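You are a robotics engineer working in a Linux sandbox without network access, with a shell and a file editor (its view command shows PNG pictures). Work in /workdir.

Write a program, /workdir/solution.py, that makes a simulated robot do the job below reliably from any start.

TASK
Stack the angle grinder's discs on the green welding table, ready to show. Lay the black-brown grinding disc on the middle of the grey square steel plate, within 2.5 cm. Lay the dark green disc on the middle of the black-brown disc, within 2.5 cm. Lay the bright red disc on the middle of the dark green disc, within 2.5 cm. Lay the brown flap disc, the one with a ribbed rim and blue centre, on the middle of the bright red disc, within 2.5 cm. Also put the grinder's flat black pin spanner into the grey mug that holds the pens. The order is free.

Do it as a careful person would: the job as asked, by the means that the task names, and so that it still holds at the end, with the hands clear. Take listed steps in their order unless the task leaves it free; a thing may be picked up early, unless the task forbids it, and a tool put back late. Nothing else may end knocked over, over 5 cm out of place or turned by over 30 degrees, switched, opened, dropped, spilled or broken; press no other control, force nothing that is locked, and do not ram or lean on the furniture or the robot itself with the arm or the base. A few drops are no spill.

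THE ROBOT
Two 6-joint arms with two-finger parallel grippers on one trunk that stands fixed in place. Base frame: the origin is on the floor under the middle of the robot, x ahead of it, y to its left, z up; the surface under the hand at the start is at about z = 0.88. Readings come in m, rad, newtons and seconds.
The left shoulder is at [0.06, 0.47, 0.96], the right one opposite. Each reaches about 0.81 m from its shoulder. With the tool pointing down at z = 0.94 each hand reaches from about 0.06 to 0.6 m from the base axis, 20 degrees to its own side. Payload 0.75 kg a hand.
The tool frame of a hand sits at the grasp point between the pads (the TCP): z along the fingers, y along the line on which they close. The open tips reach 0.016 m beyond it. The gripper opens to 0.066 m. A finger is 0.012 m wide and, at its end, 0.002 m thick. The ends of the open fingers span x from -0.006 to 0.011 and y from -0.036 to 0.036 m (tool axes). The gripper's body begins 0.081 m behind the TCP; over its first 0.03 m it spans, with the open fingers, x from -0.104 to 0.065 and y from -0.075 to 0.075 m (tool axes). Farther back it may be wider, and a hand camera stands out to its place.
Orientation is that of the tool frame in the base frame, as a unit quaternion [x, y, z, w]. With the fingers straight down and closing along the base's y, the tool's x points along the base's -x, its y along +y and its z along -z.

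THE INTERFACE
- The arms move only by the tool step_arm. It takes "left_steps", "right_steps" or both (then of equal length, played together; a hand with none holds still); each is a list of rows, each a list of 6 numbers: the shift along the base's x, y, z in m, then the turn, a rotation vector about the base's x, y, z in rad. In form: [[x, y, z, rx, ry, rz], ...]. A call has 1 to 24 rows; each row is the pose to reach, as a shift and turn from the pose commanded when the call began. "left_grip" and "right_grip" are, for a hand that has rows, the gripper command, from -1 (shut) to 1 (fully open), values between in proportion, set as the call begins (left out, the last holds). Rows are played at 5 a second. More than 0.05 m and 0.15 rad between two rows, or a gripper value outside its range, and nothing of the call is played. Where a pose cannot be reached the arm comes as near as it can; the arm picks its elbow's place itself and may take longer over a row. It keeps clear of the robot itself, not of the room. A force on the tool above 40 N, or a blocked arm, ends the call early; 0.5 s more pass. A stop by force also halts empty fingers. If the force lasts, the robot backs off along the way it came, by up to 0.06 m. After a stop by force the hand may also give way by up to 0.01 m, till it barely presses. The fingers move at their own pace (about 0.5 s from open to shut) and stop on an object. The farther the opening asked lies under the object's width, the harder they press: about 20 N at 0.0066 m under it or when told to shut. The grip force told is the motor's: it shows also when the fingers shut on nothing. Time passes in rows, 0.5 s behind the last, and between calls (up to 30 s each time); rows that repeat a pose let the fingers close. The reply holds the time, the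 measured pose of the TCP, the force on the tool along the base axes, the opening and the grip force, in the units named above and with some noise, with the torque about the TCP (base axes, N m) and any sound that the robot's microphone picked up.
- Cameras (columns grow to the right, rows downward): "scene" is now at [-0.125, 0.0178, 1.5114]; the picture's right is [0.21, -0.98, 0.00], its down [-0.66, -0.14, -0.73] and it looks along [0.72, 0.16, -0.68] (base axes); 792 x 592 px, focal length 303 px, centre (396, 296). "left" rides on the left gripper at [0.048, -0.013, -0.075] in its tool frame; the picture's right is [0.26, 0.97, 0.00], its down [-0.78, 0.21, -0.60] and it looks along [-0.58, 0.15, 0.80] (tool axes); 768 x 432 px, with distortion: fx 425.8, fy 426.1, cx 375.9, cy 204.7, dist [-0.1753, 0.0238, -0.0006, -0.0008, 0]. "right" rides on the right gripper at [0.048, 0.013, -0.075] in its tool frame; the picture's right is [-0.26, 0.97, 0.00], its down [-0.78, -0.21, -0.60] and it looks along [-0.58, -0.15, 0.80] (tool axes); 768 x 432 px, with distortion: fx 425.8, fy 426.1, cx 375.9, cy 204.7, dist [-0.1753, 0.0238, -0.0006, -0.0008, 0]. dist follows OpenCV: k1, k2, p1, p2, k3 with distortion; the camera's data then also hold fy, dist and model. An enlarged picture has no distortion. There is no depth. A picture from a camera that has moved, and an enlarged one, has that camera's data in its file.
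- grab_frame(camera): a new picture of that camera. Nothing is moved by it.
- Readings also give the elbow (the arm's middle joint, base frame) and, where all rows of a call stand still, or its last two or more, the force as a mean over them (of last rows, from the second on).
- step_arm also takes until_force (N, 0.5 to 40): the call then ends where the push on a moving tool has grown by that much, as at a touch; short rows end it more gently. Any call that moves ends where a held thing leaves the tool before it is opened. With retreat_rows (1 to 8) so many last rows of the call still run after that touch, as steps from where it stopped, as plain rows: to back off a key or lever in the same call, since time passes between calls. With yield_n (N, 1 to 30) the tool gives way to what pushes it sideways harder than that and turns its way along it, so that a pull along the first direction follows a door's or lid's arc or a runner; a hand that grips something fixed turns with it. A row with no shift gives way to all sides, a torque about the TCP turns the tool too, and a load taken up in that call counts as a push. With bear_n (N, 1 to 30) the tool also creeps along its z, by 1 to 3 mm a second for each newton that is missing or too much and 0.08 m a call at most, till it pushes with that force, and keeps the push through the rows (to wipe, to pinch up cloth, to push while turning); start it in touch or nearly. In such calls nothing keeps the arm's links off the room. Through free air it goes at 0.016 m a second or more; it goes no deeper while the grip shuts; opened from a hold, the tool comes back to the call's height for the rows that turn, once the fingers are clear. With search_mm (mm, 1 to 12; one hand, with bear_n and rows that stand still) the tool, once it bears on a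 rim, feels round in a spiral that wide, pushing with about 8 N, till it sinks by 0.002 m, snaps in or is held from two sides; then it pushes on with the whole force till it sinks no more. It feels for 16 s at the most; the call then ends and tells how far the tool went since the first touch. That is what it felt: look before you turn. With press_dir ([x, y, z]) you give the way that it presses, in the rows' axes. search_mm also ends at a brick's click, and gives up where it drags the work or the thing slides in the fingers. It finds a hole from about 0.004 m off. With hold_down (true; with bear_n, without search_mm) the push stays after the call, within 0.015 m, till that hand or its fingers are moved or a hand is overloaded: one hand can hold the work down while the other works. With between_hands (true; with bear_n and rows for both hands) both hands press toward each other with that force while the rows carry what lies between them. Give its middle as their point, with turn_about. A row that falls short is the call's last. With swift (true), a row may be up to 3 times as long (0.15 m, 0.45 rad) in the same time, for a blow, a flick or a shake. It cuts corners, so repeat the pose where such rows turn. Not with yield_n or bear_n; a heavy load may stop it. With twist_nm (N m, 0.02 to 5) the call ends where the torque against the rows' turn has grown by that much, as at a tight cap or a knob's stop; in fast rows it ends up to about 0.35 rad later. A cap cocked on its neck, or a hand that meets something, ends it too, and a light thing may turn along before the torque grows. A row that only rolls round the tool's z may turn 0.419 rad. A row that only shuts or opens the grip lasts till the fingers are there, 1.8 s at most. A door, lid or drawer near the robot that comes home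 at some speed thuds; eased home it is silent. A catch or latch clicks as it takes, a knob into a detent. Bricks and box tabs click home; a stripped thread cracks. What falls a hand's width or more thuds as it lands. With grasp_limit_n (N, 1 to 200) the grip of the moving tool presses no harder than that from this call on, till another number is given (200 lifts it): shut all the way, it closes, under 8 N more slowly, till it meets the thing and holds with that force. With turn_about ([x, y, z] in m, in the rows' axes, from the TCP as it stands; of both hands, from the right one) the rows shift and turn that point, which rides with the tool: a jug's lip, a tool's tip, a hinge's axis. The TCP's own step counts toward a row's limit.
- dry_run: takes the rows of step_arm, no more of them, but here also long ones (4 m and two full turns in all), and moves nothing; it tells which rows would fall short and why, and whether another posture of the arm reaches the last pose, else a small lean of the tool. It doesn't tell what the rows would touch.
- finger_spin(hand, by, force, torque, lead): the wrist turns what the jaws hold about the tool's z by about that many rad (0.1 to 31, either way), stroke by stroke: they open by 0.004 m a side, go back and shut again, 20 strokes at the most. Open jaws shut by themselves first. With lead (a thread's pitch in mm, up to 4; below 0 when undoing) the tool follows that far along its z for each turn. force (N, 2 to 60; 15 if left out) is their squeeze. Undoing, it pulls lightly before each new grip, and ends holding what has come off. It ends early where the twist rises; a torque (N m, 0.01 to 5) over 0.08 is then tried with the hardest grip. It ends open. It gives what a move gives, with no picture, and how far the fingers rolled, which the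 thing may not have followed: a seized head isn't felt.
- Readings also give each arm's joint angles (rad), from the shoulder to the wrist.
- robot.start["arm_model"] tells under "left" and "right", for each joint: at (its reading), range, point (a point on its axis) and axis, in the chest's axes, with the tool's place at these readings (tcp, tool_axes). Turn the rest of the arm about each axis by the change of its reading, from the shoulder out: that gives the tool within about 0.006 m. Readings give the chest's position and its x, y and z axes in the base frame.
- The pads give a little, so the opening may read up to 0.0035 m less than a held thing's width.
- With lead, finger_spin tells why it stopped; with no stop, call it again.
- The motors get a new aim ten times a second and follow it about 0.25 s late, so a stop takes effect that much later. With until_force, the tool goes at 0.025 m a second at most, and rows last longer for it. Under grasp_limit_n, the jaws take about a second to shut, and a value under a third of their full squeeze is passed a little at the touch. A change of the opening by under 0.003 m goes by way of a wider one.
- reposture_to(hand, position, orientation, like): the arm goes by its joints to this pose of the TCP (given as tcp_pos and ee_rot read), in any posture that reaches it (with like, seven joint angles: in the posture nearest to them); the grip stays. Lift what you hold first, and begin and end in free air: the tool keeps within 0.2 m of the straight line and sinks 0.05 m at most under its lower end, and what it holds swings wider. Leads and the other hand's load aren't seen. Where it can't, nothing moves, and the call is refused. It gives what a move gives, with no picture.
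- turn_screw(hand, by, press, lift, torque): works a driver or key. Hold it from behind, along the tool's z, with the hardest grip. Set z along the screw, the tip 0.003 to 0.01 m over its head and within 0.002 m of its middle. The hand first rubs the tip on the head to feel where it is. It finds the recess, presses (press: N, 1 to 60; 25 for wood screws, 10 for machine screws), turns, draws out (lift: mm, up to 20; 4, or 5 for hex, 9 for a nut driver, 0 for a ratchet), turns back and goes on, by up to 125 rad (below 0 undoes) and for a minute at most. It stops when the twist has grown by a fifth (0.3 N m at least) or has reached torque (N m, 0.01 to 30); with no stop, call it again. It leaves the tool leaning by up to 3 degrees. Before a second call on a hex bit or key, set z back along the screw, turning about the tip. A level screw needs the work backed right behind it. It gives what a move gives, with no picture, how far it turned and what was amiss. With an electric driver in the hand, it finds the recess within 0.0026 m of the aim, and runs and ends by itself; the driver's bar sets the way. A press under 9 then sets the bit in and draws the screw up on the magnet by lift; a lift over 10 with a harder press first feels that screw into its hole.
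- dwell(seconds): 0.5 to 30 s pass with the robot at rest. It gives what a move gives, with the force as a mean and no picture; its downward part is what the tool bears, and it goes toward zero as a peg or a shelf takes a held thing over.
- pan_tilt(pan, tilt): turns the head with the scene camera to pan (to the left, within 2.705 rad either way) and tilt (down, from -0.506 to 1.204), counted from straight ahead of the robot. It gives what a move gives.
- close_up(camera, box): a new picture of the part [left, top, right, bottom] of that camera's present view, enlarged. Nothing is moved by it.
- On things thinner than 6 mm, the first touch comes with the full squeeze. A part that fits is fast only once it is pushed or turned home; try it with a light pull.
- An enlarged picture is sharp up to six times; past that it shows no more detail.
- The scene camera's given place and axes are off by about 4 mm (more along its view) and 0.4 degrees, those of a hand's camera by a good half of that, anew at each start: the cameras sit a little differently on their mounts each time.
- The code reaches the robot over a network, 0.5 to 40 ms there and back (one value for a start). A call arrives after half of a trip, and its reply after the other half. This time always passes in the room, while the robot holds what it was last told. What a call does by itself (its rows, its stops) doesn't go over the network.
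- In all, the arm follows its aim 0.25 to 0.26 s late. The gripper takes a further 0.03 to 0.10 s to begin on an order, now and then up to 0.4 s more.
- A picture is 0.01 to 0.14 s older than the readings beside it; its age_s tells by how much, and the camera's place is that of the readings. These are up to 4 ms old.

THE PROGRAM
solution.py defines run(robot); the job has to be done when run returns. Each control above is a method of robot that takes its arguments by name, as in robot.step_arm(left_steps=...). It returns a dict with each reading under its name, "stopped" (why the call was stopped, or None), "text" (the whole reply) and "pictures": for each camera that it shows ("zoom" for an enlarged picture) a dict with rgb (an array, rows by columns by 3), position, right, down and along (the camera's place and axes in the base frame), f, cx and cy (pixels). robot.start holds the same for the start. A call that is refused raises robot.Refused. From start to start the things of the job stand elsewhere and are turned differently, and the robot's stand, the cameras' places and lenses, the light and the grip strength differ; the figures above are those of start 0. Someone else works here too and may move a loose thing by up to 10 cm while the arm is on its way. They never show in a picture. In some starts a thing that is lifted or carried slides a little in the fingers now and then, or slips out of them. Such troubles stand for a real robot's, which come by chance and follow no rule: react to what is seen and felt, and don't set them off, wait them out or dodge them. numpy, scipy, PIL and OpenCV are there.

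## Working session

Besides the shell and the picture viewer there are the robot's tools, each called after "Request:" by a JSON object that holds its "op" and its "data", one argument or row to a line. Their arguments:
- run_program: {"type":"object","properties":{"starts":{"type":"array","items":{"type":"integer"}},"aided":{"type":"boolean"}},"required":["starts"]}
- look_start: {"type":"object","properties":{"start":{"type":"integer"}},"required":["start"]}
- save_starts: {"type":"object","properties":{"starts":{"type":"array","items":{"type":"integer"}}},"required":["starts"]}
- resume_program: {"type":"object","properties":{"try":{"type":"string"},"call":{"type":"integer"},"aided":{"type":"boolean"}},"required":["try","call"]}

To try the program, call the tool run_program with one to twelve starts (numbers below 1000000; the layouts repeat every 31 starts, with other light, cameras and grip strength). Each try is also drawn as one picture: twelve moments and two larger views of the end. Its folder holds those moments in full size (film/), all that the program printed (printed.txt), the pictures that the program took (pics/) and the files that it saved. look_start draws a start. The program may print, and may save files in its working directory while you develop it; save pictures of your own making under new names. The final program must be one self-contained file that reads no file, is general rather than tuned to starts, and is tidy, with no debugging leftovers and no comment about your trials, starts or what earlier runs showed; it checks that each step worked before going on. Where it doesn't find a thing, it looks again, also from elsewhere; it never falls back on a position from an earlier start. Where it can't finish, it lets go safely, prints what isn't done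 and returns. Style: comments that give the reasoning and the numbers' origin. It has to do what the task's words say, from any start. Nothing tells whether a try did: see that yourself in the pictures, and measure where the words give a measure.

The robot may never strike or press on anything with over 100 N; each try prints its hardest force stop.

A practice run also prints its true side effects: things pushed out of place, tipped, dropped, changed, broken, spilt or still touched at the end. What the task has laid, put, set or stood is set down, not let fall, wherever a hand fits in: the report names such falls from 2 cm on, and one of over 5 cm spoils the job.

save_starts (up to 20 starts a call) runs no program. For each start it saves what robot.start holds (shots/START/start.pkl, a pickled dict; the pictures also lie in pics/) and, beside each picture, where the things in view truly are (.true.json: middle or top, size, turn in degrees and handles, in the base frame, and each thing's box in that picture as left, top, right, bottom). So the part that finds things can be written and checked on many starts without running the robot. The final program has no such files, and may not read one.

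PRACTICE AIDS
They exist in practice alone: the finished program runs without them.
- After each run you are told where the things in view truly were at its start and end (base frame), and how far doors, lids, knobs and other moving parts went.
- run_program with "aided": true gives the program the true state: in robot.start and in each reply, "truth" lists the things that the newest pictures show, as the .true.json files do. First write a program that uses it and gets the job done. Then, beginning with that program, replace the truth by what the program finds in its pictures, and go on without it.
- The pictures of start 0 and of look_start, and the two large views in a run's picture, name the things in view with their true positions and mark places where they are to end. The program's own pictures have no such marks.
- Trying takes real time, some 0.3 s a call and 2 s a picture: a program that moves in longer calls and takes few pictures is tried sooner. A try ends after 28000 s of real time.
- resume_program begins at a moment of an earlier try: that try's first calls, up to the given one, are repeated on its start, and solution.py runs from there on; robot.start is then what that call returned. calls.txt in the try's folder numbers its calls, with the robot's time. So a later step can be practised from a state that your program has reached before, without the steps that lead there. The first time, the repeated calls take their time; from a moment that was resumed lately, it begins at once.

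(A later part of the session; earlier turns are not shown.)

```bash
cd /workdir && sed -n 1,330p src/50_job.py
```

```text
# ---------------------------------------------------------------- the job

CENTRED, ALLOWED = 0.015, 0.023     # a disc farther off than the first is laid again; the task allows 0.025
MIDDLE = np.array([0.3, 0.0, TABLE_Z])      # both hands reach here with ease
TRIES = 9                           # for each thing

# A pinch: the tool's poses in the thing's frame that all hold it alike, and the width between the fingers.
Pinch = namedtuple("Pinch", "poses width")
Carry = namedtuple("Carry", "cost arm pick lay width")


def pinches(thing):
    """The ways to hold a thing in one hand, the finger tips level with its underside.

    A grinding disc is wider than the hand opens, so one finger goes into its bore and the other
    outside its rim. Its weight then hangs on the line between them and does not turn it.
    """
    for lean in (0.2, 0.38, 0.52):
        for side in (-1, 1):
            if thing is SPANNER:
                yaws, middles, width = [np.pi * (side > 0)], [np.array([-0.005, 0, 0])], 0.022
            else:
                yaws = np.radians(np.arange(0, 360, 15))
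                middles, width = heading(yaws + side * np.pi / 2) * (thing.radius + BORE) / 2, thing.radius - BORE
            yield Pinch([leaning(TOE, middle - 0.005 * np.cos(lean) * heading(yaw) - UP * thing.height, yaw, lean)
                         for yaw, middle in zip(yaws, middles)], width)


def cradle(centre, yaw, lean, gap=0.0):
    """The pose in which the open finger tips stand at the flap disc's rim, level with its underside."""
    back = np.sqrt(FLAP.radius ** 2 - (MAX_OPENING / 2) ** 2) + (TOE - HEEL)[0] * np.cos(lean) + gap
    return leaning(TOE, centre - UP * FLAP.height - back * heading(yaw), yaw, lean)


def hanging(foot, azimuth, tilt=0.0):
    """The spanner's pose foot down, its upper face to the hand, its head tilted that way too."""
    out = heading(azimuth)
    R = turn(np.cross(out, UP) * tilt) @ np.column_stack([-UP, np.cross(out, UP), -out])
    return Pose(foot - R @ FOOT, R)


class Job:
    def __init__(self, robot):
        self.robot = robot
        self.arms = [Arm(robot, "left"), Arm(robot, "right")]
        self.table = Table(robot)
        self.handled = []           # the discs moved so far; of two that overlap, the later lies on top
        self.tries = Counter()
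        self.spanner_in = False
        self.put_back = None        # while something is held: how to set it down safely

    # ------------------------------------------------------------ moving and looking

    def route(self, arm, begin, goal, load=()):
        """Poses that lead to the goal and keep clear of the mug, the one tall thing in reach."""
        posts = self.table.posts([MUG])
        least = min(0.005, *(clearance(pose, arm.opening, posts, load) - 0.001 for pose in (begin, goal)))
        for detour in ([0, 0, 0], [-0.05, 0, 0], [-0.1, 0, 0], [-0.15, 0, 0], [-0.05, 0, 0.08], [-0.1, 0, 0.15]):
            way = [blend(begin, goal, share).shifted(detour) for share in (0.25, 0.75) if any(detour)] + [goal]
            try:
                path = [arm.plan(begin)[-1]]
                for pose in way:
                    path += arm.plan(pose, q=path[-1])
            except Trouble:
                continue
            if all(clearance(arm.true_tool(q, arm.errors), arm.opening, posts, load) >= least for q in path):
                return way
        raise Trouble("the %s hand has no clear way" % arm.side)

    def travel(self, arm, goal, **options):
        arm.move(*self.route(arm, arm.tool, goal), **options)

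    def park(self):
        for arm in self.arms:
            if np.linalg.norm(arm.tool.p - arm.parked.p) > 0.03:
                if arm.tool.p[2] < TABLE_Z + 0.06:
                    arm.withdraw()
                self.travel(arm, arm.parked, pace=0.036, opening=MAX_OPENING)

    def viewpoint(self, arm, point, twist=0.0):
        """The cost of the best pose that has a point between the open fingers' tips in the picture, and that pose."""
        ahead, posts, options = bearing(point - arm.shoulder), self.table.posts(), []
        for lean in (0.0, 0.2, 0.38, 0.55):     # a steep view measures best, a leaning hand reaches farther
            for turned in (0.0, 0.4, -0.4, 0.8, -0.8, 1.4, -1.4):
                pose = leaning([-0.025, 0, 0.088], point, ahead + turned, lean)
                options.append((arm.cost(pose, MAX_OPENING, posts) + 2 * lean + 2 * abs(turned - twist), pose))
        return min(options, key=lambda option: option[0])

    def sight(self, arm, thing, learn=True):
        """Where the hand's camera finds a thing. If it lies as the scene camera saw it, that calibrates the arm."""
        known, view = self.table.places[thing], arm.look()
        pose, _ = locate(view, thing, known.p, tilt=0.02 if thing is SPANNER else 0.05)
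        dbg_sight(arm, thing, view, pose, known)  # DEV
        if pose is None or apart(pose.p, known.p) > 0.03:
            raise Trouble("the %s is not where it was" % thing.name)
        tilted = swing(pose.R[:, 2], UP)
        rough = len(arm.sightings) < 3
        if not rough and np.linalg.norm(tilted) > 0.05:
            return pose
        if rough or (learn and apart(pose.p, known.p) < 0.01 and abs(pose.p[2] - known.p[2]) < 0.004):
            seen = view.pose.inverse() * pose
            arm.calibrate(seen, known, thing is SPANNER)
            pose = arm.true_camera(arm.q, arm.errors) * seen
        return Pose(pose.p, turn(swing(pose.R[:, 2], UP)) @ pose.R)

    def inspect(self, arm, thing, twist=0.0):
        self.travel(arm, self.viewpoint(arm, self.table.places[thing].p, twist)[1], opening=MAX_OPENING)
        return self.sight(arm, thing)

    def calibrate(self, arm):
        """Shows the hand the three nearest flat things, with the wrist turned a different way for each."""
        things = sorted(self.table.seen & set(STACK), key=lambda t: apart(self.table.places[t].p, arm.shoulder))
        things = [t for t in things if self.viewpoint(arm, self.table.places[t].p)[0] < 6]
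        for thing, twist in list(zip(things * 3, (0.8, -0.4, 0.4)))[len(arm.sightings):]:
            self.inspect(arm, thing, -twist * np.sign(arm.shoulder[1]))

    def search(self, thing):
        """Looks for a thing that the survey missed: closer with the scene camera, then with each hand."""
        spots = [np.array([x, y, TABLE_Z + thing.height]) for y in np.linspace(-0.45, 0.45, 6) for x in (0.3, 0.48)]
        if thing in self.table.places:
            spots.sort(key=lambda spot: apart(spot, self.table.places[thing].p))
        for by_hand in (False, True):
            for spot in spots:
                if by_hand:
                    arm = min(self.arms, key=lambda arm: apart(arm.shoulder, spot))
                    self.travel(arm, leaning([-0.09, 0, 0.23], spot, bearing(spot - arm.shoulder), 0.1))
                    view = arm.look()
                    self.park()
                else:
                    view = self.table.close_up(spot, np.array([0.2, 0.17]), 0.02)
                pose, mark = locate(view, thing, spot, (0.17, 0.12), 0.015, 0.1)
                dbg("  search", thing.name, by_hand, spot, view.q)  # DEV
                if mark > (0.5 if thing is SPANNER else 0.25):
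                    self.table.places[thing] = pose
                    return
        self.tries[thing] += TRIES // 2
        raise Trouble("the %s is nowhere to be seen" % thing.name)

    def place_of(self, thing):
        if thing not in self.table.seen | self.table.covered:
            self.search(thing)
        return self.table.places[thing]

    # ------------------------------------------------------------ carrying with one hand

    def plan_carry(self, thing, place, goal, arms):
        """The easiest way for one of these arms to take a thing from a place to a goal."""
        posts, best = self.table.posts(without=[thing]), Carry(np.inf, None, None, None, None)
        # A little chance in the choice keeps a retry from repeating what has failed.
        chance = np.random.default_rng(self.tries[thing])
        spread = 0.7 * (self.tries[thing] > 2)
        for arm in arms:
            for pinch in pinches(thing):
                ends = []
                for end in (place, goal):
                    beside = posts[posts[:, 2] > end.p[2] - thing.height + 0.002]
                    costs = [arm.cost(end * pose, pinch.width + 0.016, beside) + spread * chance.random()
                             for pose in pinch.poses]
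                    ends += [min(costs), pinch.poses[np.argmin(costs)]]
                if ends[0] + ends[2] < best.cost:
                    best = Carry(ends[0] + ends[2], arm, ends[1], ends[3], pinch.width)
        return best

    def pick(self, arm, thing, pinch, width):
        """Pinches a thing and leaves the hand down; gives the thing's pose."""
        place = self.inspect(arm, thing)
        self.travel(arm, (place * pinch).shifted(UP * 0.045), opening=width + 0.016)
        arm.move((place * pinch).shifted(UP * 0.02), pace=0.01, within=0.002)
        closer = self.sight(arm, thing, learn=False)
        if apart(closer.p, place.p) > 0.012:
            raise Trouble("the %s has moved" % thing.name)
        grasp = closer * pinch
        arm.move(grasp.shifted(UP * (thing.height + 0.004)), pace=0.005, within=0.0015)
        height = arm.lower(grasp, 0.003)
        dbg("  touch", thing.name, "lean %.2f" % np.linalg.norm(split(grasp)[4:]), round(height * 1e3, 1))  # DEV
        if height > max(thing.height - 0.001, 0.0045):
            raise Trouble("a finger came down on top of the " + thing.name)
        self.put_back = lambda: self.release(arm, 0.04)
        arm.grip(0)
        self.check_hold(arm, thing, width)
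        return closer

    def check_hold(self, arm, thing, width):
        dbg("  hold", thing.name, arm.opening, arm.force)  # DEV
        if abs(arm.opening - width) > 0.005:
            raise Trouble("the %s is not between the fingers" % thing.name)

    def release(self, arm, beyond, goal=None):
        """Sets a pinched thing down at a goal, or right under the hand, and lets it go."""
        if arm.opening > 0.01:
            arm.lower(goal or arm.tool, beyond)
        self.put_back = None
        arm.grip(arm.opening + 0.011)       # half the bore: the inner finger stays clear of its far side
        arm.withdraw()

    def carry(self, thing, goal, plan):
        if plan.arm is None:
            raise Trouble("no hand can take the %s there" % thing.name)
        arm = plan.arm
        dbg(" carry", thing.name, arm.side, "cost %.1f" % plan.cost, goal.p)  # DEV
        place = self.pick(arm, thing, plan.pick, plan.width)
        self.handled.append(thing)
        # Carried low, a thing that slips has not far to fall.
        level = self.table.highest(thing, np.linspace(place.p, goal.p, 20)) + thing.height + 0.015
        lifted = arm.tool.shifted(UP * max(level - place.p[2], 0.015))
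        arm.move(lifted, pace=0.008, free=False)
        self.check_hold(arm, thing, plan.width)
        above = (goal * plan.lay).shifted(UP * (level - goal.p[2]))
        way = self.route(arm, lifted, above, [np.r_[plan.pick.inverse().p, thing.radius]])
        arm.move(*way, pace=0.025, within=0.003)
        self.check_hold(arm, thing, plan.width)
        self.release(arm, goal.p[2] - TABLE_Z, goal * plan.lay)

    def move_disc(self, disc, goal):
        """Carries a grinding disc to its goal, or to where the other hand takes over, if that is easier."""
        place = self.table.places[disc]
        direct = self.plan_carry(disc, place, goal, self.arms)
        if direct.cost > 3.5:
            giver, taker = sorted(self.arms, key=lambda arm: -apart(arm.shoulder, goal.p))
            for spot in self.table.free_spots(disc, MIDDLE)[:60:4]:
                first = self.plan_carry(disc, place, Pose(spot), [giver])
                if first.cost + self.plan_carry(disc, Pose(spot), goal, [taker]).cost < direct.cost - 1:
                    return self.carry(disc, Pose(spot), first)
        self.carry(disc, goal, direct)

    # ------------------------------------------------------------ the flap disc, with both hands

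    def cradles(self, stance, gap=0.0):
        """Both hands' poses for a stance: the disc's place, the left hand's yaw and each hand's lean."""
        return {arm: cradle(stance[:3], stance[3] + np.pi * i, stance[4 + i], gap) for i, arm in enumerate(self.arms)}

    def plan_stance(self, centre):
        """The cost of the easiest stance with the flap disc at a place, and that stance."""
        posts = self.table.posts(without=[FLAP])
        posts = posts[posts[:, 2] > centre[2] - FLAP.height + 0.002]
        options = []
        # The leans add up to 1.2 rad at least, which keeps the hands' brackets 4 cm apart.
        for leans in ((0.61, 0.61), (0.49, 0.73), (0.73, 0.49), (0.61, 0.73), (0.73, 0.61), (0.73, 0.73)):
            for yaw in np.radians(np.arange(-140, -39, 10)):
                stance = np.r_[centre, yaw, leans]
                cost = sum(max(arm.cost(pose, MAX_OPENING, posts), arm.cost(wide, MAX_OPENING, posts))
                           for (arm, pose), wide in zip(self.cradles(stance).items(),
                                                        self.cradles(stance, 0.012).values()))
                options.append((cost + 4 * (max(leans) - 0.61), stance))
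        return min(options, key=lambda option: option[0])

    def reach_rim(self, arm, yaw, lean):
        """Sets the open fingers on the table just short of the flap disc; gives its place as this hand finds it."""
        place = self.table.places[FLAP]
        self.travel(arm, cradle(place.p + UP * 0.045, yaw, lean, 0.04), opening=MAX_OPENING)
        centre = self.sight(arm, FLAP).p
        if apart(centre, place.p) > 0.02:
            raise Trouble("the flap disc has moved")
        ready = cradle(centre, yaw, lean, 0.008)
        arm.move(ready.shifted(UP * 0.04), ready.shifted(UP * 0.012), pace=0.012, within=0.002)
        height = arm.lower(ready, 0.006)
        dbg("  touch flap", arm.side, "lean %.2f" % lean, round(height * 1e3, 1))  # DEV
        if height > 0.007:
            raise Trouble("a finger came down on something beside the flap disc")
        return centre + UP * height

    def carry_flap(self, goal):
        """Lifts the flap disc between both hands: no finger fits its hole, and no hand spans it.

        The arms are soft, so aiming each hand 8 mm into the rim presses with about 6 N.
        """
        (cost, first), (cost_there, last) = self.plan_stance(self.table.places[FLAP].p), self.plan_stance(goal.p)
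        dbg(" flap", round(cost, 1), first, round(cost_there, 1), last)  # DEV
        if cost + cost_there == np.inf:
            raise Trouble("the two hands cannot both reach the flap disc")
        found = {arm: self.reach_rim(arm, first[3] + np.pi * i, first[4 + i]) for i, arm in enumerate(self.arms)}
        first[:3] = np.mean(list(found.values()), axis=0)
        hold = Squeeze(self, {arm: centre - first[:3] for arm, centre in found.items()}, first)
        self.put_back = lambda: hold.set_down(0.05)
        hold.close()
        self.handled.append(FLAP)
        level = self.table.highest(FLAP, np.linspace(first[:3], last[:3], 20)) + FLAP.height + 0.014
        hold.go(np.r_[first[:2], max(level, first[2] + 0.01), first[3:]], 0.015)
        hold.go(np.r_[last[:2], level, last[3:]], 0.05)
        hold.go(np.r_[last[:2], last[2] + 0.005, last[3:]], 0.015)
        self.put_back = None
        hold.set_down(goal.p[2] - TABLE_Z)

    def push_flap(self, cost_here):
        """Slides the flap disc to where both hands reach it better; tells whether there is such a spot."""
        centre, room = self.table.places[FLAP].p, self.table.room(FLAP)
        posts = self.table.posts(without=[FLAP])
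        best = (cost_here - 1.0, None)
        for spot in self.table.free_spots(FLAP, (centre + MIDDLE) / 2)[:120]:
            if room(np.linspace(centre, spot, 20)).min() < min(FLAP.radius + 0.005, room(centre) - 0.003):
                continue
            yaw = bearing(spot - centre)
            cost, arm, lean = min(((max(arm.cost(cradle(point, yaw, lean, 0.008), MAX_OPENING, posts)
                                        for point in (centre, spot)), arm, lean)
                                   for arm in self.arms for lean in (0.45, 0.61)), key=lambda option: option[0])
            cost = 0.3 * cost + 4 * apart(spot, centre)
            if cost < best[0]:
                cost += self.plan_stance(spot)[0]
                best = min(best, (cost, (arm, spot, yaw, lean)), key=lambda option: option[0])
        dbg(" push", cost_here, best)  # DEV
        if best[1] is None:
            return False
        arm, spot, yaw, lean = best[1]
        found = self.reach_rim(arm, yaw, lean) + UP * 0.002
        arm.move(cradle(found, yaw, lean), pace=0.004, free=False)
        arm.move(cradle(found + (spot - centre) * [1, 1, 0], yaw, lean), pace=0.01, free=False)
        arm.move(arm.tool.shifted(-0.01 * heading(yaw)), pace=0.005, free=False)
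        return True

    def move_flap(self, goal):
        place = self.table.places[FLAP]
        cost = self.plan_stance(place.p)[0]
        if cost < 3 or place.p[2] > TABLE_Z + FLAP.height + 0.003 or not self.push_flap(cost):
            self.carry_flap(goal)

    # ------------------------------------------------------------ the stack

    def wrong_disc(self):
        """The lowest disc that does not lie on the middle of what belongs under it."""
        places, present = self.table.places, self.table.seen | self.table.covered
        for under, disc in zip(STACK, STACK[1:]):
            limit = CENTRED if self.tries[disc] < TRIES - 3 else ALLOWED
            if under not in self.table.covered or disc not in present or apart(places[disc].p, places[under].p) > limit:
                return disc
        return None

    def lying_on(self, thing):
        """The uppermost disc that lies on a thing, wholly or in part."""
```

```bash
cd /workdir && sed -n 330,610p src/50_job.py; cat dev/common.py dev/log.py tools/lib.py tools/mont.py tools/tau.py
```

```text
        """The uppermost disc that lies on a thing, wholly or in part."""
        for other in self.handled[::-1]:
            if other is thing:
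                break
            posts = self.table.posts([thing])
            gaps = np.linalg.norm(posts[:, :2] - self.table.places[other].p[:2], axis=1) - posts[:, 3]
            if other in STACK and gaps.min() < other.radius - 0.004:
                return self.lying_on(other) or other
        return None

    def set_aside(self, disc):
        spots = self.table.free_spots(disc, MIDDLE)
        if not spots:
            raise Trouble("there is no room to set the %s aside" % disc.name)
        (self.carry_flap if disc is FLAP else lambda goal: self.move_disc(disc, goal))(Pose(spots[0]))

    def stack(self, disc):
        """Takes the next step toward a disc lying on the middle of the one before it."""
        under = STACK[STACK.index(disc) - 1]
        goal = Pose(self.place_of(under).p + UP * disc.height)
        self.place_of(disc)
        in_the_way = self.lying_on(disc) or self.lying_on(under)
        if in_the_way not in (None, disc):
            self.set_aside(in_the_way)
        elif disc is FLAP:
            self.move_flap(goal)
        else:
            self.move_disc(disc, goal)

    # ------------------------------------------------------------ the spanner

    def look_into_mug(self, arm):
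        """The view from above the mug and its pose; the hand is rolled over, its camera on top."""
        known = self.place_of(MUG)
        azimuth = bearing(known.p - arm.shoulder) + 0.2     # straight ahead the wrist cannot roll that far
        eye = known.p + UP * 0.19 - 0.015 * heading(azimuth)
        self.travel(arm, leaning(arm.mount.p, eye, azimuth + np.pi, -0.9), opening=MAX_OPENING)
        view = arm.look()
        mug, _ = locate(view, MUG, known.p, tilt=0.001)
        dbg_sight(arm, MUG, view, mug, known)  # DEV
        if mug is None or apart(mug.p, known.p) > 0.025:
            raise Trouble("the mug is not where it was")
        self.spanner_in = rim_hidden(view, mug) > 0.012     # half the shaft's width
        dbg("  rim hidden", rim_hidden(view, mug))  # DEV
        return view, mug

    def choose_slot(self, arm, mug, caps):
        """The azimuth and the offset from the mug's middle that keep the spanner farthest from pens and wall."""
        ahead, options = bearing(mug.p - arm.shoulder), []
        caps = np.vstack([caps, [1, 1, 0]])
        for turned in np.radians([9, -9, 14, -14, 20, -20, 28, -28]):
            out, across = heading(ahead + turned), heading(ahead + turned + np.pi / 2)
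            for near in np.arange(0.008, 0.028, 0.001):
                for aside in np.arange(-0.014, 0.0141, 0.001):
                    behind, beside = caps @ out + near, abs(caps @ across - aside)
                    shaft = np.hypot(behind - 0.0015, np.maximum(beside - 0.011, 0)).min()
                    # Head and fingers are wider, but by the pens' tops they lean away from them.
                    head = np.hypot(np.maximum(behind + 0.004, 0), np.maximum(beside - 0.026, 0)).min()
                    wall = MUG_INSIDE - np.hypot(near + 0.0015, abs(aside) + 0.011)
                    # To brush the wall does no harm, to brush a pen tips it.
                    options.append((min(shaft, head, wall + 0.004) - 0.003 * abs(turned),
                                    ahead + turned, aside * across - near * out))
        dbg("  slot", np.degrees(ahead), max(options, key=lambda option: option[0]), len(caps))  # DEV
        return max(options, key=lambda option: option[0])[1:]

    def spanner_in_hand(self, arm, held):
        """The spanner's pose in the tool frame, measured anew: its weight turns it between the fingers."""
        self.check_hold(arm, SPANNER, 0.04)
        view = arm.look()
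        view.pose = arm.mount
        fits = [fit_edges(view, SPANNER.core[0], Pose(TOE, turn([0, sag, 0])) * held.shifted(-TOE),
                          [0.01, 0.004, 0.01, 0.04, 0.15, 0.04], [0.007, 0.004, 0.002, 0.001])
                for sag in (0, 0.12, -0.12, 0.25, 0.4, 0.6)]
        pose, share = max(fits, key=lambda fit: fit[1])
        dbg("  in hand", [round(f[1], 2) for f in fits], ((pose(FOOT) - held(FOOT)) * 1e3).round(1), np.degrees(turn_vector(pose.R @ held.R.T)).round(1))  # DEV
        return pose if share > 0.5 else None

    def put_spanner(self):
        """Pinches the spanner's head with the hand leaning 45 degrees; half a roll then hangs it foot down."""
        arm = min(self.arms, key=lambda arm: apart(arm.shoulder, self.place_of(MUG).p))
        view, mug = self.look_into_mug(arm)
        if self.spanner_in and SPANNER not in self.table.seen:
            return
        self.spanner_in = False
        azimuth, slot = self.choose_slot(arm, mug, pen_caps(view, mug))
        if SPANNER not in self.table.seen:
            self.park()
        pinch = leaning(TOE, np.array([-0.052, 0, -SPANNER.height]), 0, np.pi / 4)
        if self.head_cost(arm, self.place_of(SPANNER), pinch) > 5:
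            return self.turn_spanner(arm, pinch)
        place = self.pick(arm, SPANNER, pinch, 0.04)
        # The foot swings out sideways on the way, so first lift it above the stack.
        trail = [arm.tool, arm.tool.shifted(UP * 0.05)]
        held = (place * pinch).inverse() * place
        self.put_back = lambda: self.retrace(arm, trail)

        def tool_for(foot, tilt=0.0):
            return hanging(foot, azimuth, tilt) * held.inverse()

        rolled = tool_for(mug.p - 0.16 * heading(azimuth))
        arm.move(trail[-1], pace=0.012, free=False)
        arm.move(rolled)
        trail.append(rolled)
        held = self.spanner_in_hand(arm, held)
        if held is None:
            raise Trouble("the spanner hangs askew")
        again, _ = self.table.zoom_on(MUG, self.table.places[MUG])
        if again is None or apart(self.table.scene.at_height(again, TABLE_Z + MUG.height).p,
                                  self.table.places[MUG].p) > 0.006:
            raise Trouble("the mug has moved")
        # Over the pens, then just over the rim, mug and spanner are measured from the same pose.
        arm.move(tool_for(mug.p - 0.09 * heading(azimuth) + UP * (PENS_ABOVE + 0.012)))
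        trail.append(arm.tool)
        for height in (PENS_ABOVE + 0.012, 0.012):
            arm.move(tool_for(mug.p + slot + UP * height), pace=0.012, within=0.0015)
            trail.append(arm.tool)
            held = self.spanner_in_hand(arm, held) or held
            mug = self.rim_past_spanner(arm, held, mug)
        arm.move(tool_for(mug.p + slot + UP * 0.008), pace=0.004, within=0.0012)
        # The head tilts out as the foot goes down, so that it comes to lean on the rim and not on a pen.
        tilt = np.clip((MUG_INSIDE - 0.007 + slot @ heading(azimuth)) / MUG_DEPTH, 0.07, 0.2)
        for depth, share in ((0.012, 0), (0.045, 0.6), (0.07, 1), (MUG_DEPTH, 1)):
            goal = tool_for(mug.p + slot - UP * depth, tilt * share)
            arm.move(goal, pace=0.007)
            dbg("  in", depth, ((arm.tool.p - goal.p) * 1e3).round(1), arm.force)  # DEV
            if depth < 0.07 and arm.tool.p[2] - goal.p[2] > 0.007:
                raise Trouble("the spanner caught on the mug")
        self.put_back = None
        arm.grip(arm.opening + 0.012)
        arm.move(arm.tool.shifted(-0.05 * arm.tool.R[:, 2]), pace=0.01)
        self.look_into_mug(arm)

    def rim_past_spanner(self, arm, held, mug):
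        """The mug's pose from the part of its rim that shows past the held spanner."""
        view = arm.look(held([[x, y * half, z] for x, half in ((-0.059, 0.021), (-0.04, 0.021), (0.06, 0.012))
                              for y in (-1, 1) for z in (0, -0.004)]))
        pose, share = fit_edges(view, np.vstack(MUG.core + MUG.edges), mug, [0.01, 0.01, 0.002, 1e-3, 1e-3, 1e-3],
                                [0.007, 0.004, 0.002, 0.001])
        dbg("  rim", round(share, 2), ((pose.p - mug.p) * 1e3).round(1))  # DEV
        if share < 0.3:
            raise Trouble("the mug is not under the spanner")
        return pose

    def head_cost(self, arm, place, pinch):
        posts = self.table.posts(without=[SPANNER])
        return arm.cost(place * pinch, 0.056, posts[posts[:, 2] > place.p[2] - 0.001])

    def turn_spanner(self, arm, pinch):
        """Lays the spanner on a free spot with its head to the arm, holding it by the shaft."""
        self.park()
        place = self.table.places[SPANNER]
        for spot in self.table.free_spots(SPANNER, MIDDLE + [0.05, 0.4 * arm.shoulder[1], 0])[::5]:
            goal = Pose(spot, turn(UP * bearing(spot - arm.shoulder)))
            plan = self.plan_carry(SPANNER, place, goal, self.arms)
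            if self.head_cost(arm, goal, pinch) < 1 and plan.arm:
                return self.carry(SPANNER, goal, plan)
        raise Trouble("no hand can take the spanner where it lies")

    def retrace(self, arm, trail):
        """Takes the spanner back the way it came, if it is still held."""
        if arm.opening < 0.01:
            return arm.withdraw()
        arm.move(*trail[:0:-1], trail[0].shifted(UP * 0.01), pace=0.02)
        self.release(arm, 0.004, trail[0])

    # ------------------------------------------------------------ the whole

    def next_step(self):
        """Looks at the table with the hands away and does one thing that is left; tells if there was one."""
        self.park()
        self.table.survey(THINGS)
        if SPANNER in self.table.seen:
            self.spanner_in = False
        left = [thing for thing in (self.wrong_disc(), None if self.spanner_in else SPANNER)
                if thing and self.tries[thing] < TRIES]
        if not left:
            return False
        thing = left[0]
        self.tries[thing] += 1
        dbg("STEP", thing.name, self.tries[thing])  # DEV
        uncalibrated = [arm for arm in self.arms if len(arm.sightings) < 3 and self.tries[arm] < 2]
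        for arm in uncalibrated:
            self.tries[arm] += 1
            self.calibrate(arm)
            self.park()
        if not uncalibrated:
            self.put_spanner() if thing is SPANNER else self.stack(thing)
        return True

    def recover(self):
        """Sets down what is held, and opens the hands."""
        put_back, self.put_back = self.put_back, None
        if put_back:
            put_back()
        for arm in self.arms:
            if arm.opening < 0.052 and arm.tool.p[2] < TABLE_Z + 0.06:
                arm.grip(arm.opening + 0.011)

    def report(self):
        disc = self.wrong_disc()
        for missing in STACK[STACK.index(disc):] if disc else []:
            print("Not done: the %s is not in its place in the stack." % missing.name)
        if not self.spanner_in:
            print("Not done: the pin spanner was not seen in the mug.")
        if self.spanner_in and not disc:
            print("Done: the four discs are stacked on the plate and the pin spanner stands in the mug.")


class Squeeze:
    """The flap disc held between both hands' open fingers."""

    PRESS = 0.008

    def __init__(self, job, offsets, stance):
        self.job, self.stance = job, stance
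        self.offsets = offsets      # how each hand finds the disc off the stance's place
        self.bias = {arm: np.zeros(3) for arm in offsets}   # makes up for how the press bends the arm
        self.depth = 0.0            # how far into the rim the hands aim

    def step(self, stance, rows):
        """Moves to a stance; gives how far the hands are held back, and how far each is off its place."""
        self.stance = stance
        aims = {arm: pose.shifted(self.offsets[arm] + self.bias[arm])
                for arm, pose in self.job.cradles(stance, -self.depth).items()}
        move_together(aims, rows)
        left, right = (aim(HEEL) - arm.tool(HEEL) for arm, aim in aims.items())
        misses = {arm: arm.tool(HEEL) - pose(HEEL) - self.offsets[arm] for arm, pose in self.job.cradles(stance).items()}
        dbg("   sq", stance[:3].round(3), "depth %.1f press %.1f" % (self.depth * 1e3, (left - right) @ heading(stance[3]) / 2 * 1e3), *[(m * 1e3).round(1) for m in misses.values()], *[round(np.linalg.norm(a.force)) for a in misses])  # DEV
        return (left - right) @ heading(stance[3]) / 2, misses

    def close(self):
        self.step(self.stance, 3)
        self.depth = self.PRESS
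        if self.step(self.stance, 4)[0] < 0.4 * self.PRESS:
            raise Trouble("the flap disc is not between the hands")

    def go(self, stance, stride):
        """Carries the disc in strides; after each the press is restored and the disc levelled."""
        change = stance - self.stance
        count = int(max(np.linalg.norm(change[:3]) / stride, abs(change[3:]).max() / 0.15)) + 1
        for stage in np.linspace(self.stance, stance, count + 1)[1:]:
            press, misses = self.step(stage, 5)
            if press < 0.3 * self.PRESS:
                raise Trouble("the flap disc slipped from between the hands")
            self.depth += 0.7 * (self.PRESS - press)
            common = np.mean(list(misses.values()), axis=0)
            for arm, miss in misses.items():
                self.bias[arm] -= 0.6 * np.r_[common[:2], miss[2]]

    def set_down(self, at_most):
        """Lowers the disc till it bears, then eases the press and draws the hands away."""
        before = None
        for _ in range(int(at_most / 0.003) + 1):
            press, misses = self.step(self.stance - [0, 0, 0.003, 0, 0, 0], 2)
            behind = np.array([miss[2] for miss in misses.values()])
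            if press < 0.3 * self.PRESS or behind.max() > 0.009 or (
                    before is not None and behind.min() > 0.003 and (behind - before).min() > 0.0018):
                break
            before = behind
        rest = {arm: arm.tool.shifted(UP * 0.001) for arm in self.bias}
        move_together(rest, 3)
        for back, up in ((0.012, 0.003), (0.03, 0.05)):
            move_together({arm: pose.shifted(UP * up - back * unit(pose.R[:, 2] * [1, 1, 0]))
                           for arm, pose in rest.items()}, 4)


def run(robot):
    job = Job(robot)
    for _ in range(6 * TRIES):
        try:
            job.recover()
            if not job.next_step():
                break
        except (Trouble, robot.Refused) as trouble:
            print("Looking again:", trouble)
            dbg("TROUBLE", trouble)  # DEV
    job.report()

def dbg(*a):
    print(f'[{REC.n}]',*a,file=open('dbg.txt','a'))
TN={PLATE:'square steel plate',BLACK:'worn grinding disc',GREEN:'green grinding disc',RED:'red grinding disc',FLAP:'flap disc',SPANNER:'pin spanner',MUG:'pen mug'}
def dbg_places(T):
    dbg('  places',*[t.name[:4]+('' if t in T.seen else '*' if t in T.covered else '?')+'(%d,%d,%d)'%tuple((T.places[t].p-UP*TABLE_Z)*1e3+.5) for t in THINGS if t in T.places])
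def dbg_sight(arm,t,v,p,known):
    dbg('  see',arm.side,t.name,v.q,*([] if p is None else [((p.p-known.p)*1e3).round(1),np.degrees(p.R[:2,2]).round(1)]))

# ---- dev only
import pickle, traceback, time
np.set_printoptions(suppress=True, precision=4, linewidth=170, legacy='1.25')
class Rec:
    def __init__(s, robot):
        s._r=robot; s.start=robot.start; s.Refused=robot.Refused; s.log=[('start',{},s.strip(robot.start))]; s.truth={}; s.upd(robot.start); s.n=0; s.last=robot.start
    def strip(s,r):
        r=dict(r); r['pictures']={c:{k:v for k,v in p.items() if k!='rgb'} for c,p in r.get('pictures',{}).items()}; return r
    def upd(s,r):
        for t in r.get('truth') or []: s.truth[t['name']]=t
    def mark(s,tag,**k): s.log.append(('mark:'+tag,dict(k,n=s.n),{}))
    def __getattr__(s,name):
        f=getattr(s._r,name)
        def g(**k):
            r=f(**k); s.n+=1; s.log.append((name,dict(k,n=s.n),s.strip(r))); s.upd(r)
            if 'time_s' in r: s.last=r
            if r.get('stopped'): print('  [call',s.n,'stopped:',r['stopped'],']')
            return r
        return g
_run=run
def run(robot):
    global REC
    REC=Rec(robot)
    try: _run(REC)
    except Exception: print('CRASH', traceback.format_exc())
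    finally: pickle.dump(REC.log,open('log.pkl','wb'))
import sys,pickle,glob,json,os
exec(''.join(open(f).read() for f in sorted(glob.glob('/workdir/src/*.py'))))
np.set_printoptions(suppress=True,precision=4,linewidth=170,legacy='1.25')
class Fake:
    def __init__(s,st): s.start=st
def load(run):
    L=pickle.load(open(f'/workdir/runs/{run}/log.pkl','rb'))
    for c,p in L[0][2]['pictures'].items(): p['rgb']=np.zeros((4,4,3))
    return L
def pic(run,n,cam=None):
    f=glob.glob(f'/workdir/runs/{run}/pics/{n:03d}_{cam or "*"}.png')[0]
    p=json.load(open(f[:-4]+'.json')); p['rgb']=cv2.imread(f)[...,::-1]; return p
def save(f,im): cv2.imwrite(f,np.clip(im,0,255).astype(np.uint8)[...,::-1] if im.ndim==3 else np.clip(im,0,255).astype(np.uint8))
import sys
from PIL import Image, ImageDraw
# usage: mont.py out cols scale files...
out,cols,sc=sys.argv[1],int(sys.argv[2]),float(sys.argv[3]); fs=sys.argv[4:]
ims=[Image.open(f).convert('RGB') for f in fs]
ims=[i.resize((int(i.width*sc),int(i.height*sc)),Image.LANCZOS) for i in ims]
w=max(i.width for i in ims); h=max(i.height for i in ims)
W=Image.new('RGB',(w*cols,h*((len(ims)+cols-1)//cols)))
for k,(i,f) in enumerate(zip(ims,fs)):
    ImageDraw.Draw(i).text((3,3),'/'.join(x for x in f.split('/')[-3:] if x!='pics'),fill=(255,255,0))
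    W.paste(i,((k%cols)*w,(k//cols)*h))
W.save(out)
exec(open('/workdir/tools/lib.py').read())
L=load(sys.argv[1])
for side in ('left','right'):
    a=Arm(Fake(L[0][2]),side); cmd=a.command
    for name,k,r in L[1:]:
        if name!='step_arm' or side+'_steps' not in k: continue
        s=np.array(k[side+'_steps'][-1]); cmd=Pose(cmd.p+s[:3],turn(s[3:])@cmd.R)
        a.note(r)
        qc=a.solve(cmd,a.q)[0]
        tool,axes,points=a.chain(a.q)
        tau=np.cross(axes,tool.p-points)@a.force+axes@np.array(r[side+'_wrist_torque'])
        print(side[0],k['n'],'d%.3f'%np.linalg.norm(points[4]-points[1]),'F%.0f'%np.linalg.norm(a.force),a.force,r[side+'_wrist_torque'],tau.round(1),((a.q-qc)*1e3).round(0))
```

```bash
cd /workdir && ls runs; cat runs/010_start0/dbg.txt | cut -c1-200 | head -230
```

```text
002_start0
003_start0
003_start2
004_start2
004_start4
004_start6
005_start0
006_start0
007_start4
008_start4
009_start6
010_start0
010_start16
[6] survey {'steel': 1.0, 'dark ': 0.8, 'red d': 0.79, 'pin s': 0.99, 'pen m': 0.56, 'black': 0.8, 'flap ': 0.98}
[6]   places stee(447,-9,6) blac(381,384,5) dark(323,-56,5) red (371,-287,6) flap(315,101,11) pin (383,-136,3) pen (566,-232,97)
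[6] STEP black-brown disc 1
[8]    mount left [-0.7  2.2 -0.8] 70
[8]   see left black-brown disc (0.73, 1.0) [-6.   4.9  1. ] [1.  0.4]
[10]    mount left [-0.7  2.1 -0.8] 71
[10]   see left flap disc (0.9, 0.84) [-1.8 -0.  -0.4] [-0.2  1.1]
[12]    mount left [-0.7  2.1 -0.8] 66
[12]   see left dark green disc (0.82, 0.96) [ 1.7 -1.5  1.7] [ 1.4 -0.1]
[15]    mount right [-2.  -0.9 -2. ] 69
[15]   see right red disc (0.81, 1.0) [-2.8 -3.1 -0.8] [0.6 4.1]
[17]    mount right [-2.1 -0.9 -1.8] 65
[17]   see right dark green disc (0.8, 1.0) [ 0.1  0.1 -0.8] [0.8 0.1]
[19]    mount right [-2.  -1.  -1.8] 65
[19]   see right steel plate (0.77, 0.96) [-0.7  1.  -0.6] [-0.7 -0.3]
[22] survey {'steel': 1.0, 'dark ': 0.8, 'red d': 0.78, 'pin s': 0.99, 'pen m': 0.56, 'black': 0.8, 'flap ': 0.98}
[22]   places stee(447,-9,6) blac(381,384,5) dark(323,-56,5) red (371,-287,6) flap(315,101,11) pin (383,-136,3) pen (567,-232,97)
[22] STEP black-brown disc 2
[22]  carry black-brown disc left cost 0.5 [ 0.4467 -0.0101  0.891 ]
[24]    mount left [-0.7  2.1 -0.9] 72
[24]   see left black-brown disc (0.76, 1.0) [-0.5  1.6  0.4] [0.6 0.1]
[27]   see left black-brown disc (0.7, 0.88) [-0.2  2.1  0.4] [0.7 0.3]
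[29]    lower 1.0 1.7 [ 0.1 -2.   7.3]
[30]    lower -1.0 -0.7 [ 0.5 -1.   9.6]
[31]    lower -3.0 -0.7 [-4.2  1.7 11.3]
[32]    lower -5.0 -1.0 [-6.2 -2.5 20.2]
[33]   touch black-brown disc lean 0.52 -1.0
[34]   hold black-brown disc 0.0475 [-5.3  0.2  2.3]
[35] TROUBLE a move was stopped: stopped in row 4 (left hand): the held thing left the tool; the commanded pose is now the measured one
[41] survey {'steel': 1.0, 'dark ': 0.8, 'red d': 0.79, 'pin s': 0.99, 'pen m': 0.56, 'black': 0.8, 'flap ': 0.98}
[41]   places stee(447,-9,6) blac(381,386,5) dark(323,-56,5) red (371,-287,6) flap(315,101,11) pin (383,-136,3) pen (566,-232,97)
[41] STEP black-brown disc 3
[41]  carry black-brown disc left cost 1.1 [ 0.4467 -0.0101  0.891 ]
[43]    mount left [-0.7  2.1 -0.9] 72
[43]   see left black-brown disc (0.78, 1.0) [-0.1  1.1 -0. ] [0.4 0.1]
[46]   see left black-brown disc (0.73, 0.86) [0.3 1.6 0.5] [0.6 0.2]
[48]    lower 1.0 0.4 [ 0.  -1.7  8.4]
[49]    lower -1.0 -0.4 [-1.6  1.6 11.5]
[50]    lower -3.0 -0.6 [-4.5 -0.7 19.2]
[51]    lower -5.0 -0.6 [-8.7  4.5 19.1]
[52]   touch black-brown disc lean 0.52 -0.6
[53]   hold black-brown disc 0.0483 [-4.3  1.9  1.8]
[54] TROUBLE a move was stopped: stopped in row 5 (left hand): the held thing left the tool; the commanded pose is now the measured one
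[60] survey {'steel': 1.0, 'dark ': 0.8, 'red d': 0.79, 'pin s': 0.99, 'pen m': 0.56, 'black': 0.8, 'flap ': 0.98}
[60]   places stee(447,-9,6) blac(374,393,5) dark(323,-56,5) red (371,-287,6) flap(315,101,11) pin (383,-136,3) pen (567,-232,97)
[60] STEP black-brown disc 4
[60]  carry black-brown disc left cost 1.0 [ 0.4467 -0.0101  0.891 ]
[62]   see left black-brown disc (0.77, 1.0) [-0.   1.   0.1] [0.4 0.1]
[65]   see left black-brown disc (0.54, 0.95) [0.7 1.6 0.6] [ 0.3 -0.4]
[67]    lower 1.0 -0.4 [-1.1 -0.5  3.8]
[68]    lower -1.0 -0.7 [-0.2  2.5  5.7]
[69]    lower -3.0 -1.0 [-1.3  6.1 18.7]
[70]    lower -5.0 -1.0 [-6.9  9.2 24. ]
[71]   touch black-brown disc lean 0.52 -1.0
[72]   hold black-brown disc 0.0471 [-9.2  0.7  0.8]
[73] TROUBLE a move was stopped: stopped in row 5 (left hand): the held thing left the tool; the commanded pose is now the measured one
[79] survey {'steel': 1.0, 'dark ': 0.8, 'red d': 0.79, 'pin s': 0.99, 'pen m': 0.56, 'black': 0.8, 'flap ': 0.98}
[79]   places stee(447,-9,6) blac(373,386,5) dark(323,-56,5) red (371,-287,6) flap(315,101,11) pin (383,-136,3) pen (566,-232,97)
[79] STEP black-brown disc 5
[79]  carry black-brown disc left cost 0.8 [ 0.4466 -0.0101  0.891 ]
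[81]   see left black-brown disc (0.77, 1.0) [-0.   0.7  0. ] [0.4 0.1]
[84]   see left black-brown disc (0.71, 0.89) [-0.4  1.   0.5] [0.5 0.5]
[86]    lower 1.0 1.9 [1.4 0.6 6.4]
[87]    lower -1.0 -0.2 [ 0.7 -0.6  8.1]
[88]    lower -3.0 -0.7 [-2.1 -0.3 12.4]
[89]    lower -5.0 -0.7 [-6.4  0.2 18.7]
[90]   touch black-brown disc lean 0.52 -0.7
[91]   hold black-brown disc 0.0471 [-5.8  1.9  2.7]
[92] TROUBLE a move was stopped: stopped in row 4 (left hand): the held thing left the tool; the commanded pose is now the measured one
[98] survey {'steel': 1.0, 'dark ': 0.81, 'red d': 0.78, 'pin s': 0.99, 'pen m': 0.56, 'black': 0.8, 'flap ': 0.98}
[98]   places stee(447,-9,6) blac(372,393,5) dark(323,-56,5) red (371,-287,6) flap(315,101,11) pin (383,-136,3) pen (567,-232,97)
[98] STEP black-brown disc 6
[98]  carry black-brown disc left cost 0.8 [ 0.4467 -0.0102  0.891 ]
[100]   see left black-brown disc (0.78, 1.0) [-0.   0.7  0.2] [0.3 0.1]
[103]   see left black-brown disc (0.52, 0.95) [0.2 1.2 0.4] [ 0.3 -0.4]
[106]    lower 1.0 0.6 [-0.5  2.3  8.1]
[107]    lower -1.0 -0.8 [-2.8  2.   8.7]
[108]    lower -3.0 -0.8 [-5.8  3.3 16. ]
[109]    lower -5.0 -0.7 [-9.4  1.9 18.9]
[110]   touch black-brown disc lean 0.52 -0.7
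[111]   hold black-brown disc 0.0467 [-10.5  -1.3   1.3]
[112]   hold black-brown disc 0.0467 [  1.9  -0.6 -12.1]
[114]   hold black-brown disc 0.0467 [-13.3  15.3  -3.6]
[115]    lower 1.0 1.0 [ 2.9 -2.9  7.2]
[116]    lower -1.0 0.1 [ 5.  -4.9  6.7]
[117]    lower -3.0 0.2 [-0.6  1.8  4.5]
[124] survey {'black': 0.6, 'dark ': 0.8, 'red d': 0.78, 'pin s': 0.99, 'pen m': 0.56, 'flap ': 0.98}
[125]    under steel plate (31.3,) None
[125]   places stee*(447,-9,6) blac(447,-8,11) dark(323,-56,5) red (371,-287,6) flap(315,101,11) pin (383,-136,3) pen (567,-232,97)
[125] STEP dark green disc 1
[125]  carry dark green disc right cost 0.1 [ 0.4472 -0.0086  0.896 ]
[127]    mount right [-2.1 -0.9 -1.8] 71
[127]   see right dark green disc (0.81, 1.0) [-0.1 -0.1  0. ] [0.2 0.3]
[131]   see right dark green disc (0.73, 0.84) [ 0.8  0.4 -0.4] [0.3 0.3]
[134]    lower 1.0 1.5 [0.  2.7 7. ]
[135]    lower -1.0 -0.4 [0.5 0.4 9.7]
[136]    lower -3.0 -0.4 [ 0.7  0.6 11. ]
[137]    lower -5.0 -0.2 [-3.4 -5.  12.1]
[138]   touch dark green disc lean 0.52 -0.2
[139]   hold dark green disc 0.0456 [-4.2 -7.4  3.8]
[140] TROUBLE a move was stopped: stopped in row 5 (right hand): the held thing left the tool; the commanded pose is now the measured one
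[146] survey {'black': 0.59, 'dark ': 0.8, 'red d': 0.79, 'pin s': 0.99, 'pen m': 0.56, 'flap ': 0.98}
[147]    under steel plate (31.1,) None
[147]   places stee*(447,-9,6) blac(447,-8,11) dark(323,-60,5) red (371,-287,6) flap(315,101,11) pin (383,-136,3) pen (567,-232,97)
[147] STEP dark green disc 2
[147]  carry dark green disc right cost 0.1 [ 0.4473 -0.0086  0.896 ]
[149]    mount right [-2.3 -1.  -1.2] 71
[149]   see right dark green disc (0.8, 1.0) [ 0.1 -0.1 -0.3] [0.2 0.1]
[152]   see right dark green disc (0.73, 0.87) [ 0.7  0.3 -0.5] [0.3 0.2]
[154]    lower 1.0 0.7 [0.9 1.7 6.7]
[155]    lower -1.0 -0.3 [-1.8 -1.8  8.5]
[156]    lower -3.0 -0.3 [ 0.7 -0.2 12. ]
[157]    lower -5.0 -0.3 [ 0.3 -0.7 17.1]
[158]   touch dark green disc lean 0.52 -0.3
[159]   hold dark green disc 0.0456 [-1.7 -4.   2.3]
[160] TROUBLE a move was stopped: stopped in row 5 (right hand): the held thing left the tool; the commanded pose is now the measured one
[166] survey {'black': 0.6, 'dark ': 0.79, 'red d': 0.79, 'pin s': 0.97, 'pen m': 0.56, 'flap ': 0.98}
[167]    under steel plate (31.7,) None
[167]   places stee*(447,-9,6) blac(447,-8,11) dark(326,-66,5) red (371,-287,6) flap(315,101,11) pin (383,-139,3) pen (567,-232,97)
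[167] STEP dark green disc 3
[167]  carry dark green disc right cost 0.5 [ 0.4471 -0.0086  0.896 ]
[169]   see right dark green disc (0.79, 0.98) [ 0.3  0.1 -0.1] [0.2 0.1]
[173]   see right dark green disc (0.73, 0.81) [ 1.1 -0.1  0.1] [ 0.3 -0. ]
[176]    lower 1.0 -0.2 [-0.3 -2.   5.9]
[177]    lower -1.0 -0.6 [-3.2 -1.5  6.5]
[178]    lower -3.0 -0.8 [-1.7  1.4 14.1]
[179]    lower -5.0 -0.8 [-2.5  0.6 15.3]
[180]   touch dark green disc lean 0.52 -0.8
[181]   hold dark green disc 0.046 [2.1 0.7 3. ]
[182] TROUBLE a move was stopped: stopped in row 5 (right hand): the held thing left the tool; the commanded pose is now the measured one
[188] survey {'black': 0.6, 'dark ': 0.8, 'red d': 0.79, 'pin s': 1.0, 'pen m': 0.56, 'flap ': 0.98}
[189]    under steel plate (31.9,) None
[189]   places stee*(447,-9,6) blac(447,-8,11) dark(327,-73,5) red (371,-287,6) flap(315,101,11) pin (384,-142,3) pen (567,-232,97)
[189] STEP dark green disc 4
[189]  carry dark green disc right cost 0.3 [ 0.4472 -0.0086  0.896 ]
[191]   see right dark green disc (0.81, 0.98) [ 0.1 -0.2  0.1] [-0.   0.3]
[194]   see right dark green disc (0.71, 0.82) [ 0.9  0.3 -0.4] [0.3 0.1]
[196]    lower 1.0 0.8 [1.8 0.7 6.1]
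[197]    lower -1.0 -0.3 [ 0.5  1.5 10.8]
[198]    lower -3.0 -0.4 [-0.7 -0.8 12.8]
[199]    lower -5.0 -0.4 [-1.  -1.8 15.1]
[200]   touch dark green disc lean 0.52 -0.4
[201]   hold dark green disc 0.0456 [ -5.7 -11.2   0.3]
[202] TROUBLE a move was stopped: stopped in row 5 (right hand): the held thing left the tool; the commanded pose is now the measured one
[208] survey {'black': 0.59, 'dark ': 0.79, 'red d': 0.79, 'pin s': 0.99, 'pen m': 0.56, 'flap ': 0.98}
[209]    under steel plate (32.1,) None
[209]   places stee*(447,-9,6) blac(447,-8,11) dark(327,-82,5) red (371,-287,6) flap(315,101,11) pin (385,-148,3) pen (567,-232,97)
[209] STEP dark green disc 5
[209]  carry dark green disc right cost 0.4 [ 0.4472 -0.0086  0.896 ]
[211]   see right dark green disc (0.8, 0.99) [ 0.   0.1 -0.3] [0.2 0.2]
[214]   see right dark green disc (0.71, 0.82) [ 1.  -0.1  0.3] [ 0.3 -0.1]
[216]    lower 1.0 2.2 [1.5 2.2 6.7]
[217]    lower -1.0 -0.7 [-1.9 -4.4  2.8]
[218]    lower -3.0 -0.8 [-2.5 -0.3  9.8]
[219]    lower -5.0 -0.7 [-2.3 -0.3 13.1]
[220]   touch dark green disc lean 0.52 -0.7
[221]   hold dark green disc 0.0456 [-3.5 -2.5  3.8]
[222] TROUBLE a move was stopped: stopped in row 5 (right hand): the held thing left the tool; the commanded pose is now the measured one
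[228] survey {'black': 0.6, 'dark ': 0.8, 'red d': 0.78, 'pin s': 0.98, 'pen m': 0.56, 'flap ': 0.98}
[229]    under steel plate (31.2,) None
[229]   places stee*(447,-9,6) blac(447,-8,11) dark(328,-91,5) red (371,-287,6) flap(315,101,11) pin (386,-152,3) pen (567,-232,97)
[229] STEP dark green disc 6
[229]  carry dark green disc right cost 0.7 [ 0.4473 -0.0086  0.896 ]
[231]   see right dark green disc (0.8, 0.99) [ 0.3  0.  -0.1] [0.1 0.1]
[235]   see right dark green disc (0.46, 0.98) [-1.3  0.3  0.2] [0.1 0.4]
[237]    lower 1.0 0.9 [2.6 2.5 6. ]
[238]    lower -1.0 -0.7 [ -9.3 -11.1   3.3]
[239]    lower -3.0 -0.7 [-5.9 -6.7  6.2]
[240]    lower -5.0 -0.9 [ 1.  -2.2  9.1]
[241]   touch dark green disc lean 0.52 -0.9
[242]   hold dark green disc 0.0448 [-7.2 -7.8  0.5]
[243]   hold dark green disc 0.0448 [ -0.6  -0.7 -11.1]
[246]   hold dark green disc 0.0448 [-0.8  0.2 -9.3]
[247]    lower 1.0 5.7 [1.  4.2 5.5]
[248]    lower -1.0 3.0 [-3.1 -5.3  2.3]
[249]    lower -3.0 1.0 [2.5 3.3 4.4]
[250]    lower -5.0 0.6 [-2.1 -3.   3.3]
[257] survey {'dark ': 0.5, 'red d': 0.79, 'pin s': 0.98, 'pen m': 0.56, 'flap ': 0.98}
[258]    under black-brown disc (33.3,) None
[258]    under steel plate (29.4,) None
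[258]   places stee*(447,-9,6) blac*(447,-8,11) dark(447,-8,16) red (371,-287,6) flap(315,101,11) pin (386,-153,3) pen (567,-232,97)
[258] STEP red disc 1
[258]  carry red disc right cost 0.1 [ 0.4472 -0.0087  0.902 ]
[260]   see right red disc (0.83, 1.0) [ 1.2 -0.4 -0.1] [-0.2 -0. ]
[264]   see right red disc (0.65, 0.86) [ 1.3 -0.5 -0.2] [ 0.2 -0.2]
[266]    lower 1.0 0.4 [0.7 2.  7.8]
[267]    lower -1.0 -0.7 [-2.9 -0.7  7. ]
[268]    lower -3.0 -0.6 [-5.9 -3.7 14.5]
[269]    lower -5.0 -0.8 [-3.7 -2.1 20.5]
[270]   touch red disc lean 0.52 -0.8
[271]   hold red disc 0.0475 [-8.3 -7.   2.6]
[272]   hold red disc 0.0475 [ -0.7   1.2 -12.8]
[274]   hold red disc 0.0475 [-1.5  0.8 -8.1]
[275]    lower 1.0 1.2 [2.7 1.6 6. ]
[276]    lower -1.0 1.1 [-1.9 -2.2  3.9]
[277]    lower -3.0 0.3 [5.3 6.3 9.5]
[278]    lower -5.0 0.3 [-2.8 -5.2  5.7]
[285] survey {'red d': 0.53, 'pin s': 0.98, 'pen m': 0.56, 'flap ': 0.98}
[286]    under dark green disc (0.0,) None
[286]    under black-brown disc (31.9,) None
[286]    under steel plate (27.5,) None
[286]   places stee*(447,-9,6) blac*(447,-8,11) dark*(447,-8,16) red (448,-8,22) flap(315,101,11) pin (386,-153,3) pen (567,-232,97)
[286] STEP flap disc 1
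[286]  flap 0.5 [ 0.3147  0.101   0.891  -1.5708  0.61    0.61  ] 0.8 [ 0.4477 -0.0088  0.913  -1.5708  0.61    0.61  ]
[288]   see left flap disc (0.59, 0.69) [ 1.  -2.1  0.3] [-0.  -0.1]
[290]    lower 1.0 2.3 [2.4 0.7 6.7]
[291]    lower -1.0 0.0 [-2.9  1.1  6.2]
[292]    lower -3.0 -0.1 [-0.6  1.7 10. ]
[293]    lower -5.0 -0.2 [ 1.1  3.5 14.1]
[294]   touch flap left lean 0.61 -0.2
[296]   see right flap disc (0.75, 0.77) [-2.2  0.6  0.5] [-0.3  0.1]
[299]    lower 1.0 2.6 [2.8 2.7 6.4]
[300]    lower -1.0 0.3 [1.3 1.9 6.3]
[301]    lower -3.0 -1.1 [ 4.9  2.9 10.7]
[302]    lower -5.0 -1.2 [ 7.1  5.7 13.2]
[303]   touch flap right lean 0.61 -1.2
[304]    sq [0.314 0.1   0.891] depth 0.0 press 2.6 [0.3 2.9 0.2] [ 1.3 -2.4  0.4] 15 23
[305] TROUBLE a move was stopped: stopped in row 5 (right hand): the force on the tool passed its limit at 40 N (the readings are from after the stop); the commanded pose is now the measured one
[306]    sq [0.314 0.1   0.888] depth 8.0 press 10.2 [8.4 0.9 3.7] [10.5 -3.4  3.5] 29 39
[307]    sq [0.314 0.1   0.885] depth 8.0 press 10.2 [8.6 1.  6.6] [11.  -3.3  6.5] 28 22
[314] survey {'red d': 0.53, 'pin s': 0.98, 'pen m': 0.56, 'flap ': 0.97}
[315]    under dark green disc (0.0,) None
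[315]    under black-brown disc (32.2,) None
[315]    under steel plate (27.4,) None
[315]   places stee*(447,-9,6) blac*(447,-8,11) dark*(447,-8,16) red (448,-8,22) flap(324,99,11) pin (386,-153,3) pen (567,-232,97)
[315] STEP flap disc 2
[315]  flap 0.7 [ 0.3244  0.0986  0.891  -1.5708  0.61    0.61  ] 0.8 [ 0.4476 -0.0088  0.913  -1.5708  0.61    0.61  ]
[317]   see left flap disc (0.45, 0.67) [ 0.8 -0.9  0.5] [ 0.1 -0.2]
[319]    lower 1.0 1.4 [2.1 0.3 6.5]
[320]    lower -1.0 -0.4 [-1.5 -0.6  5.3]
```

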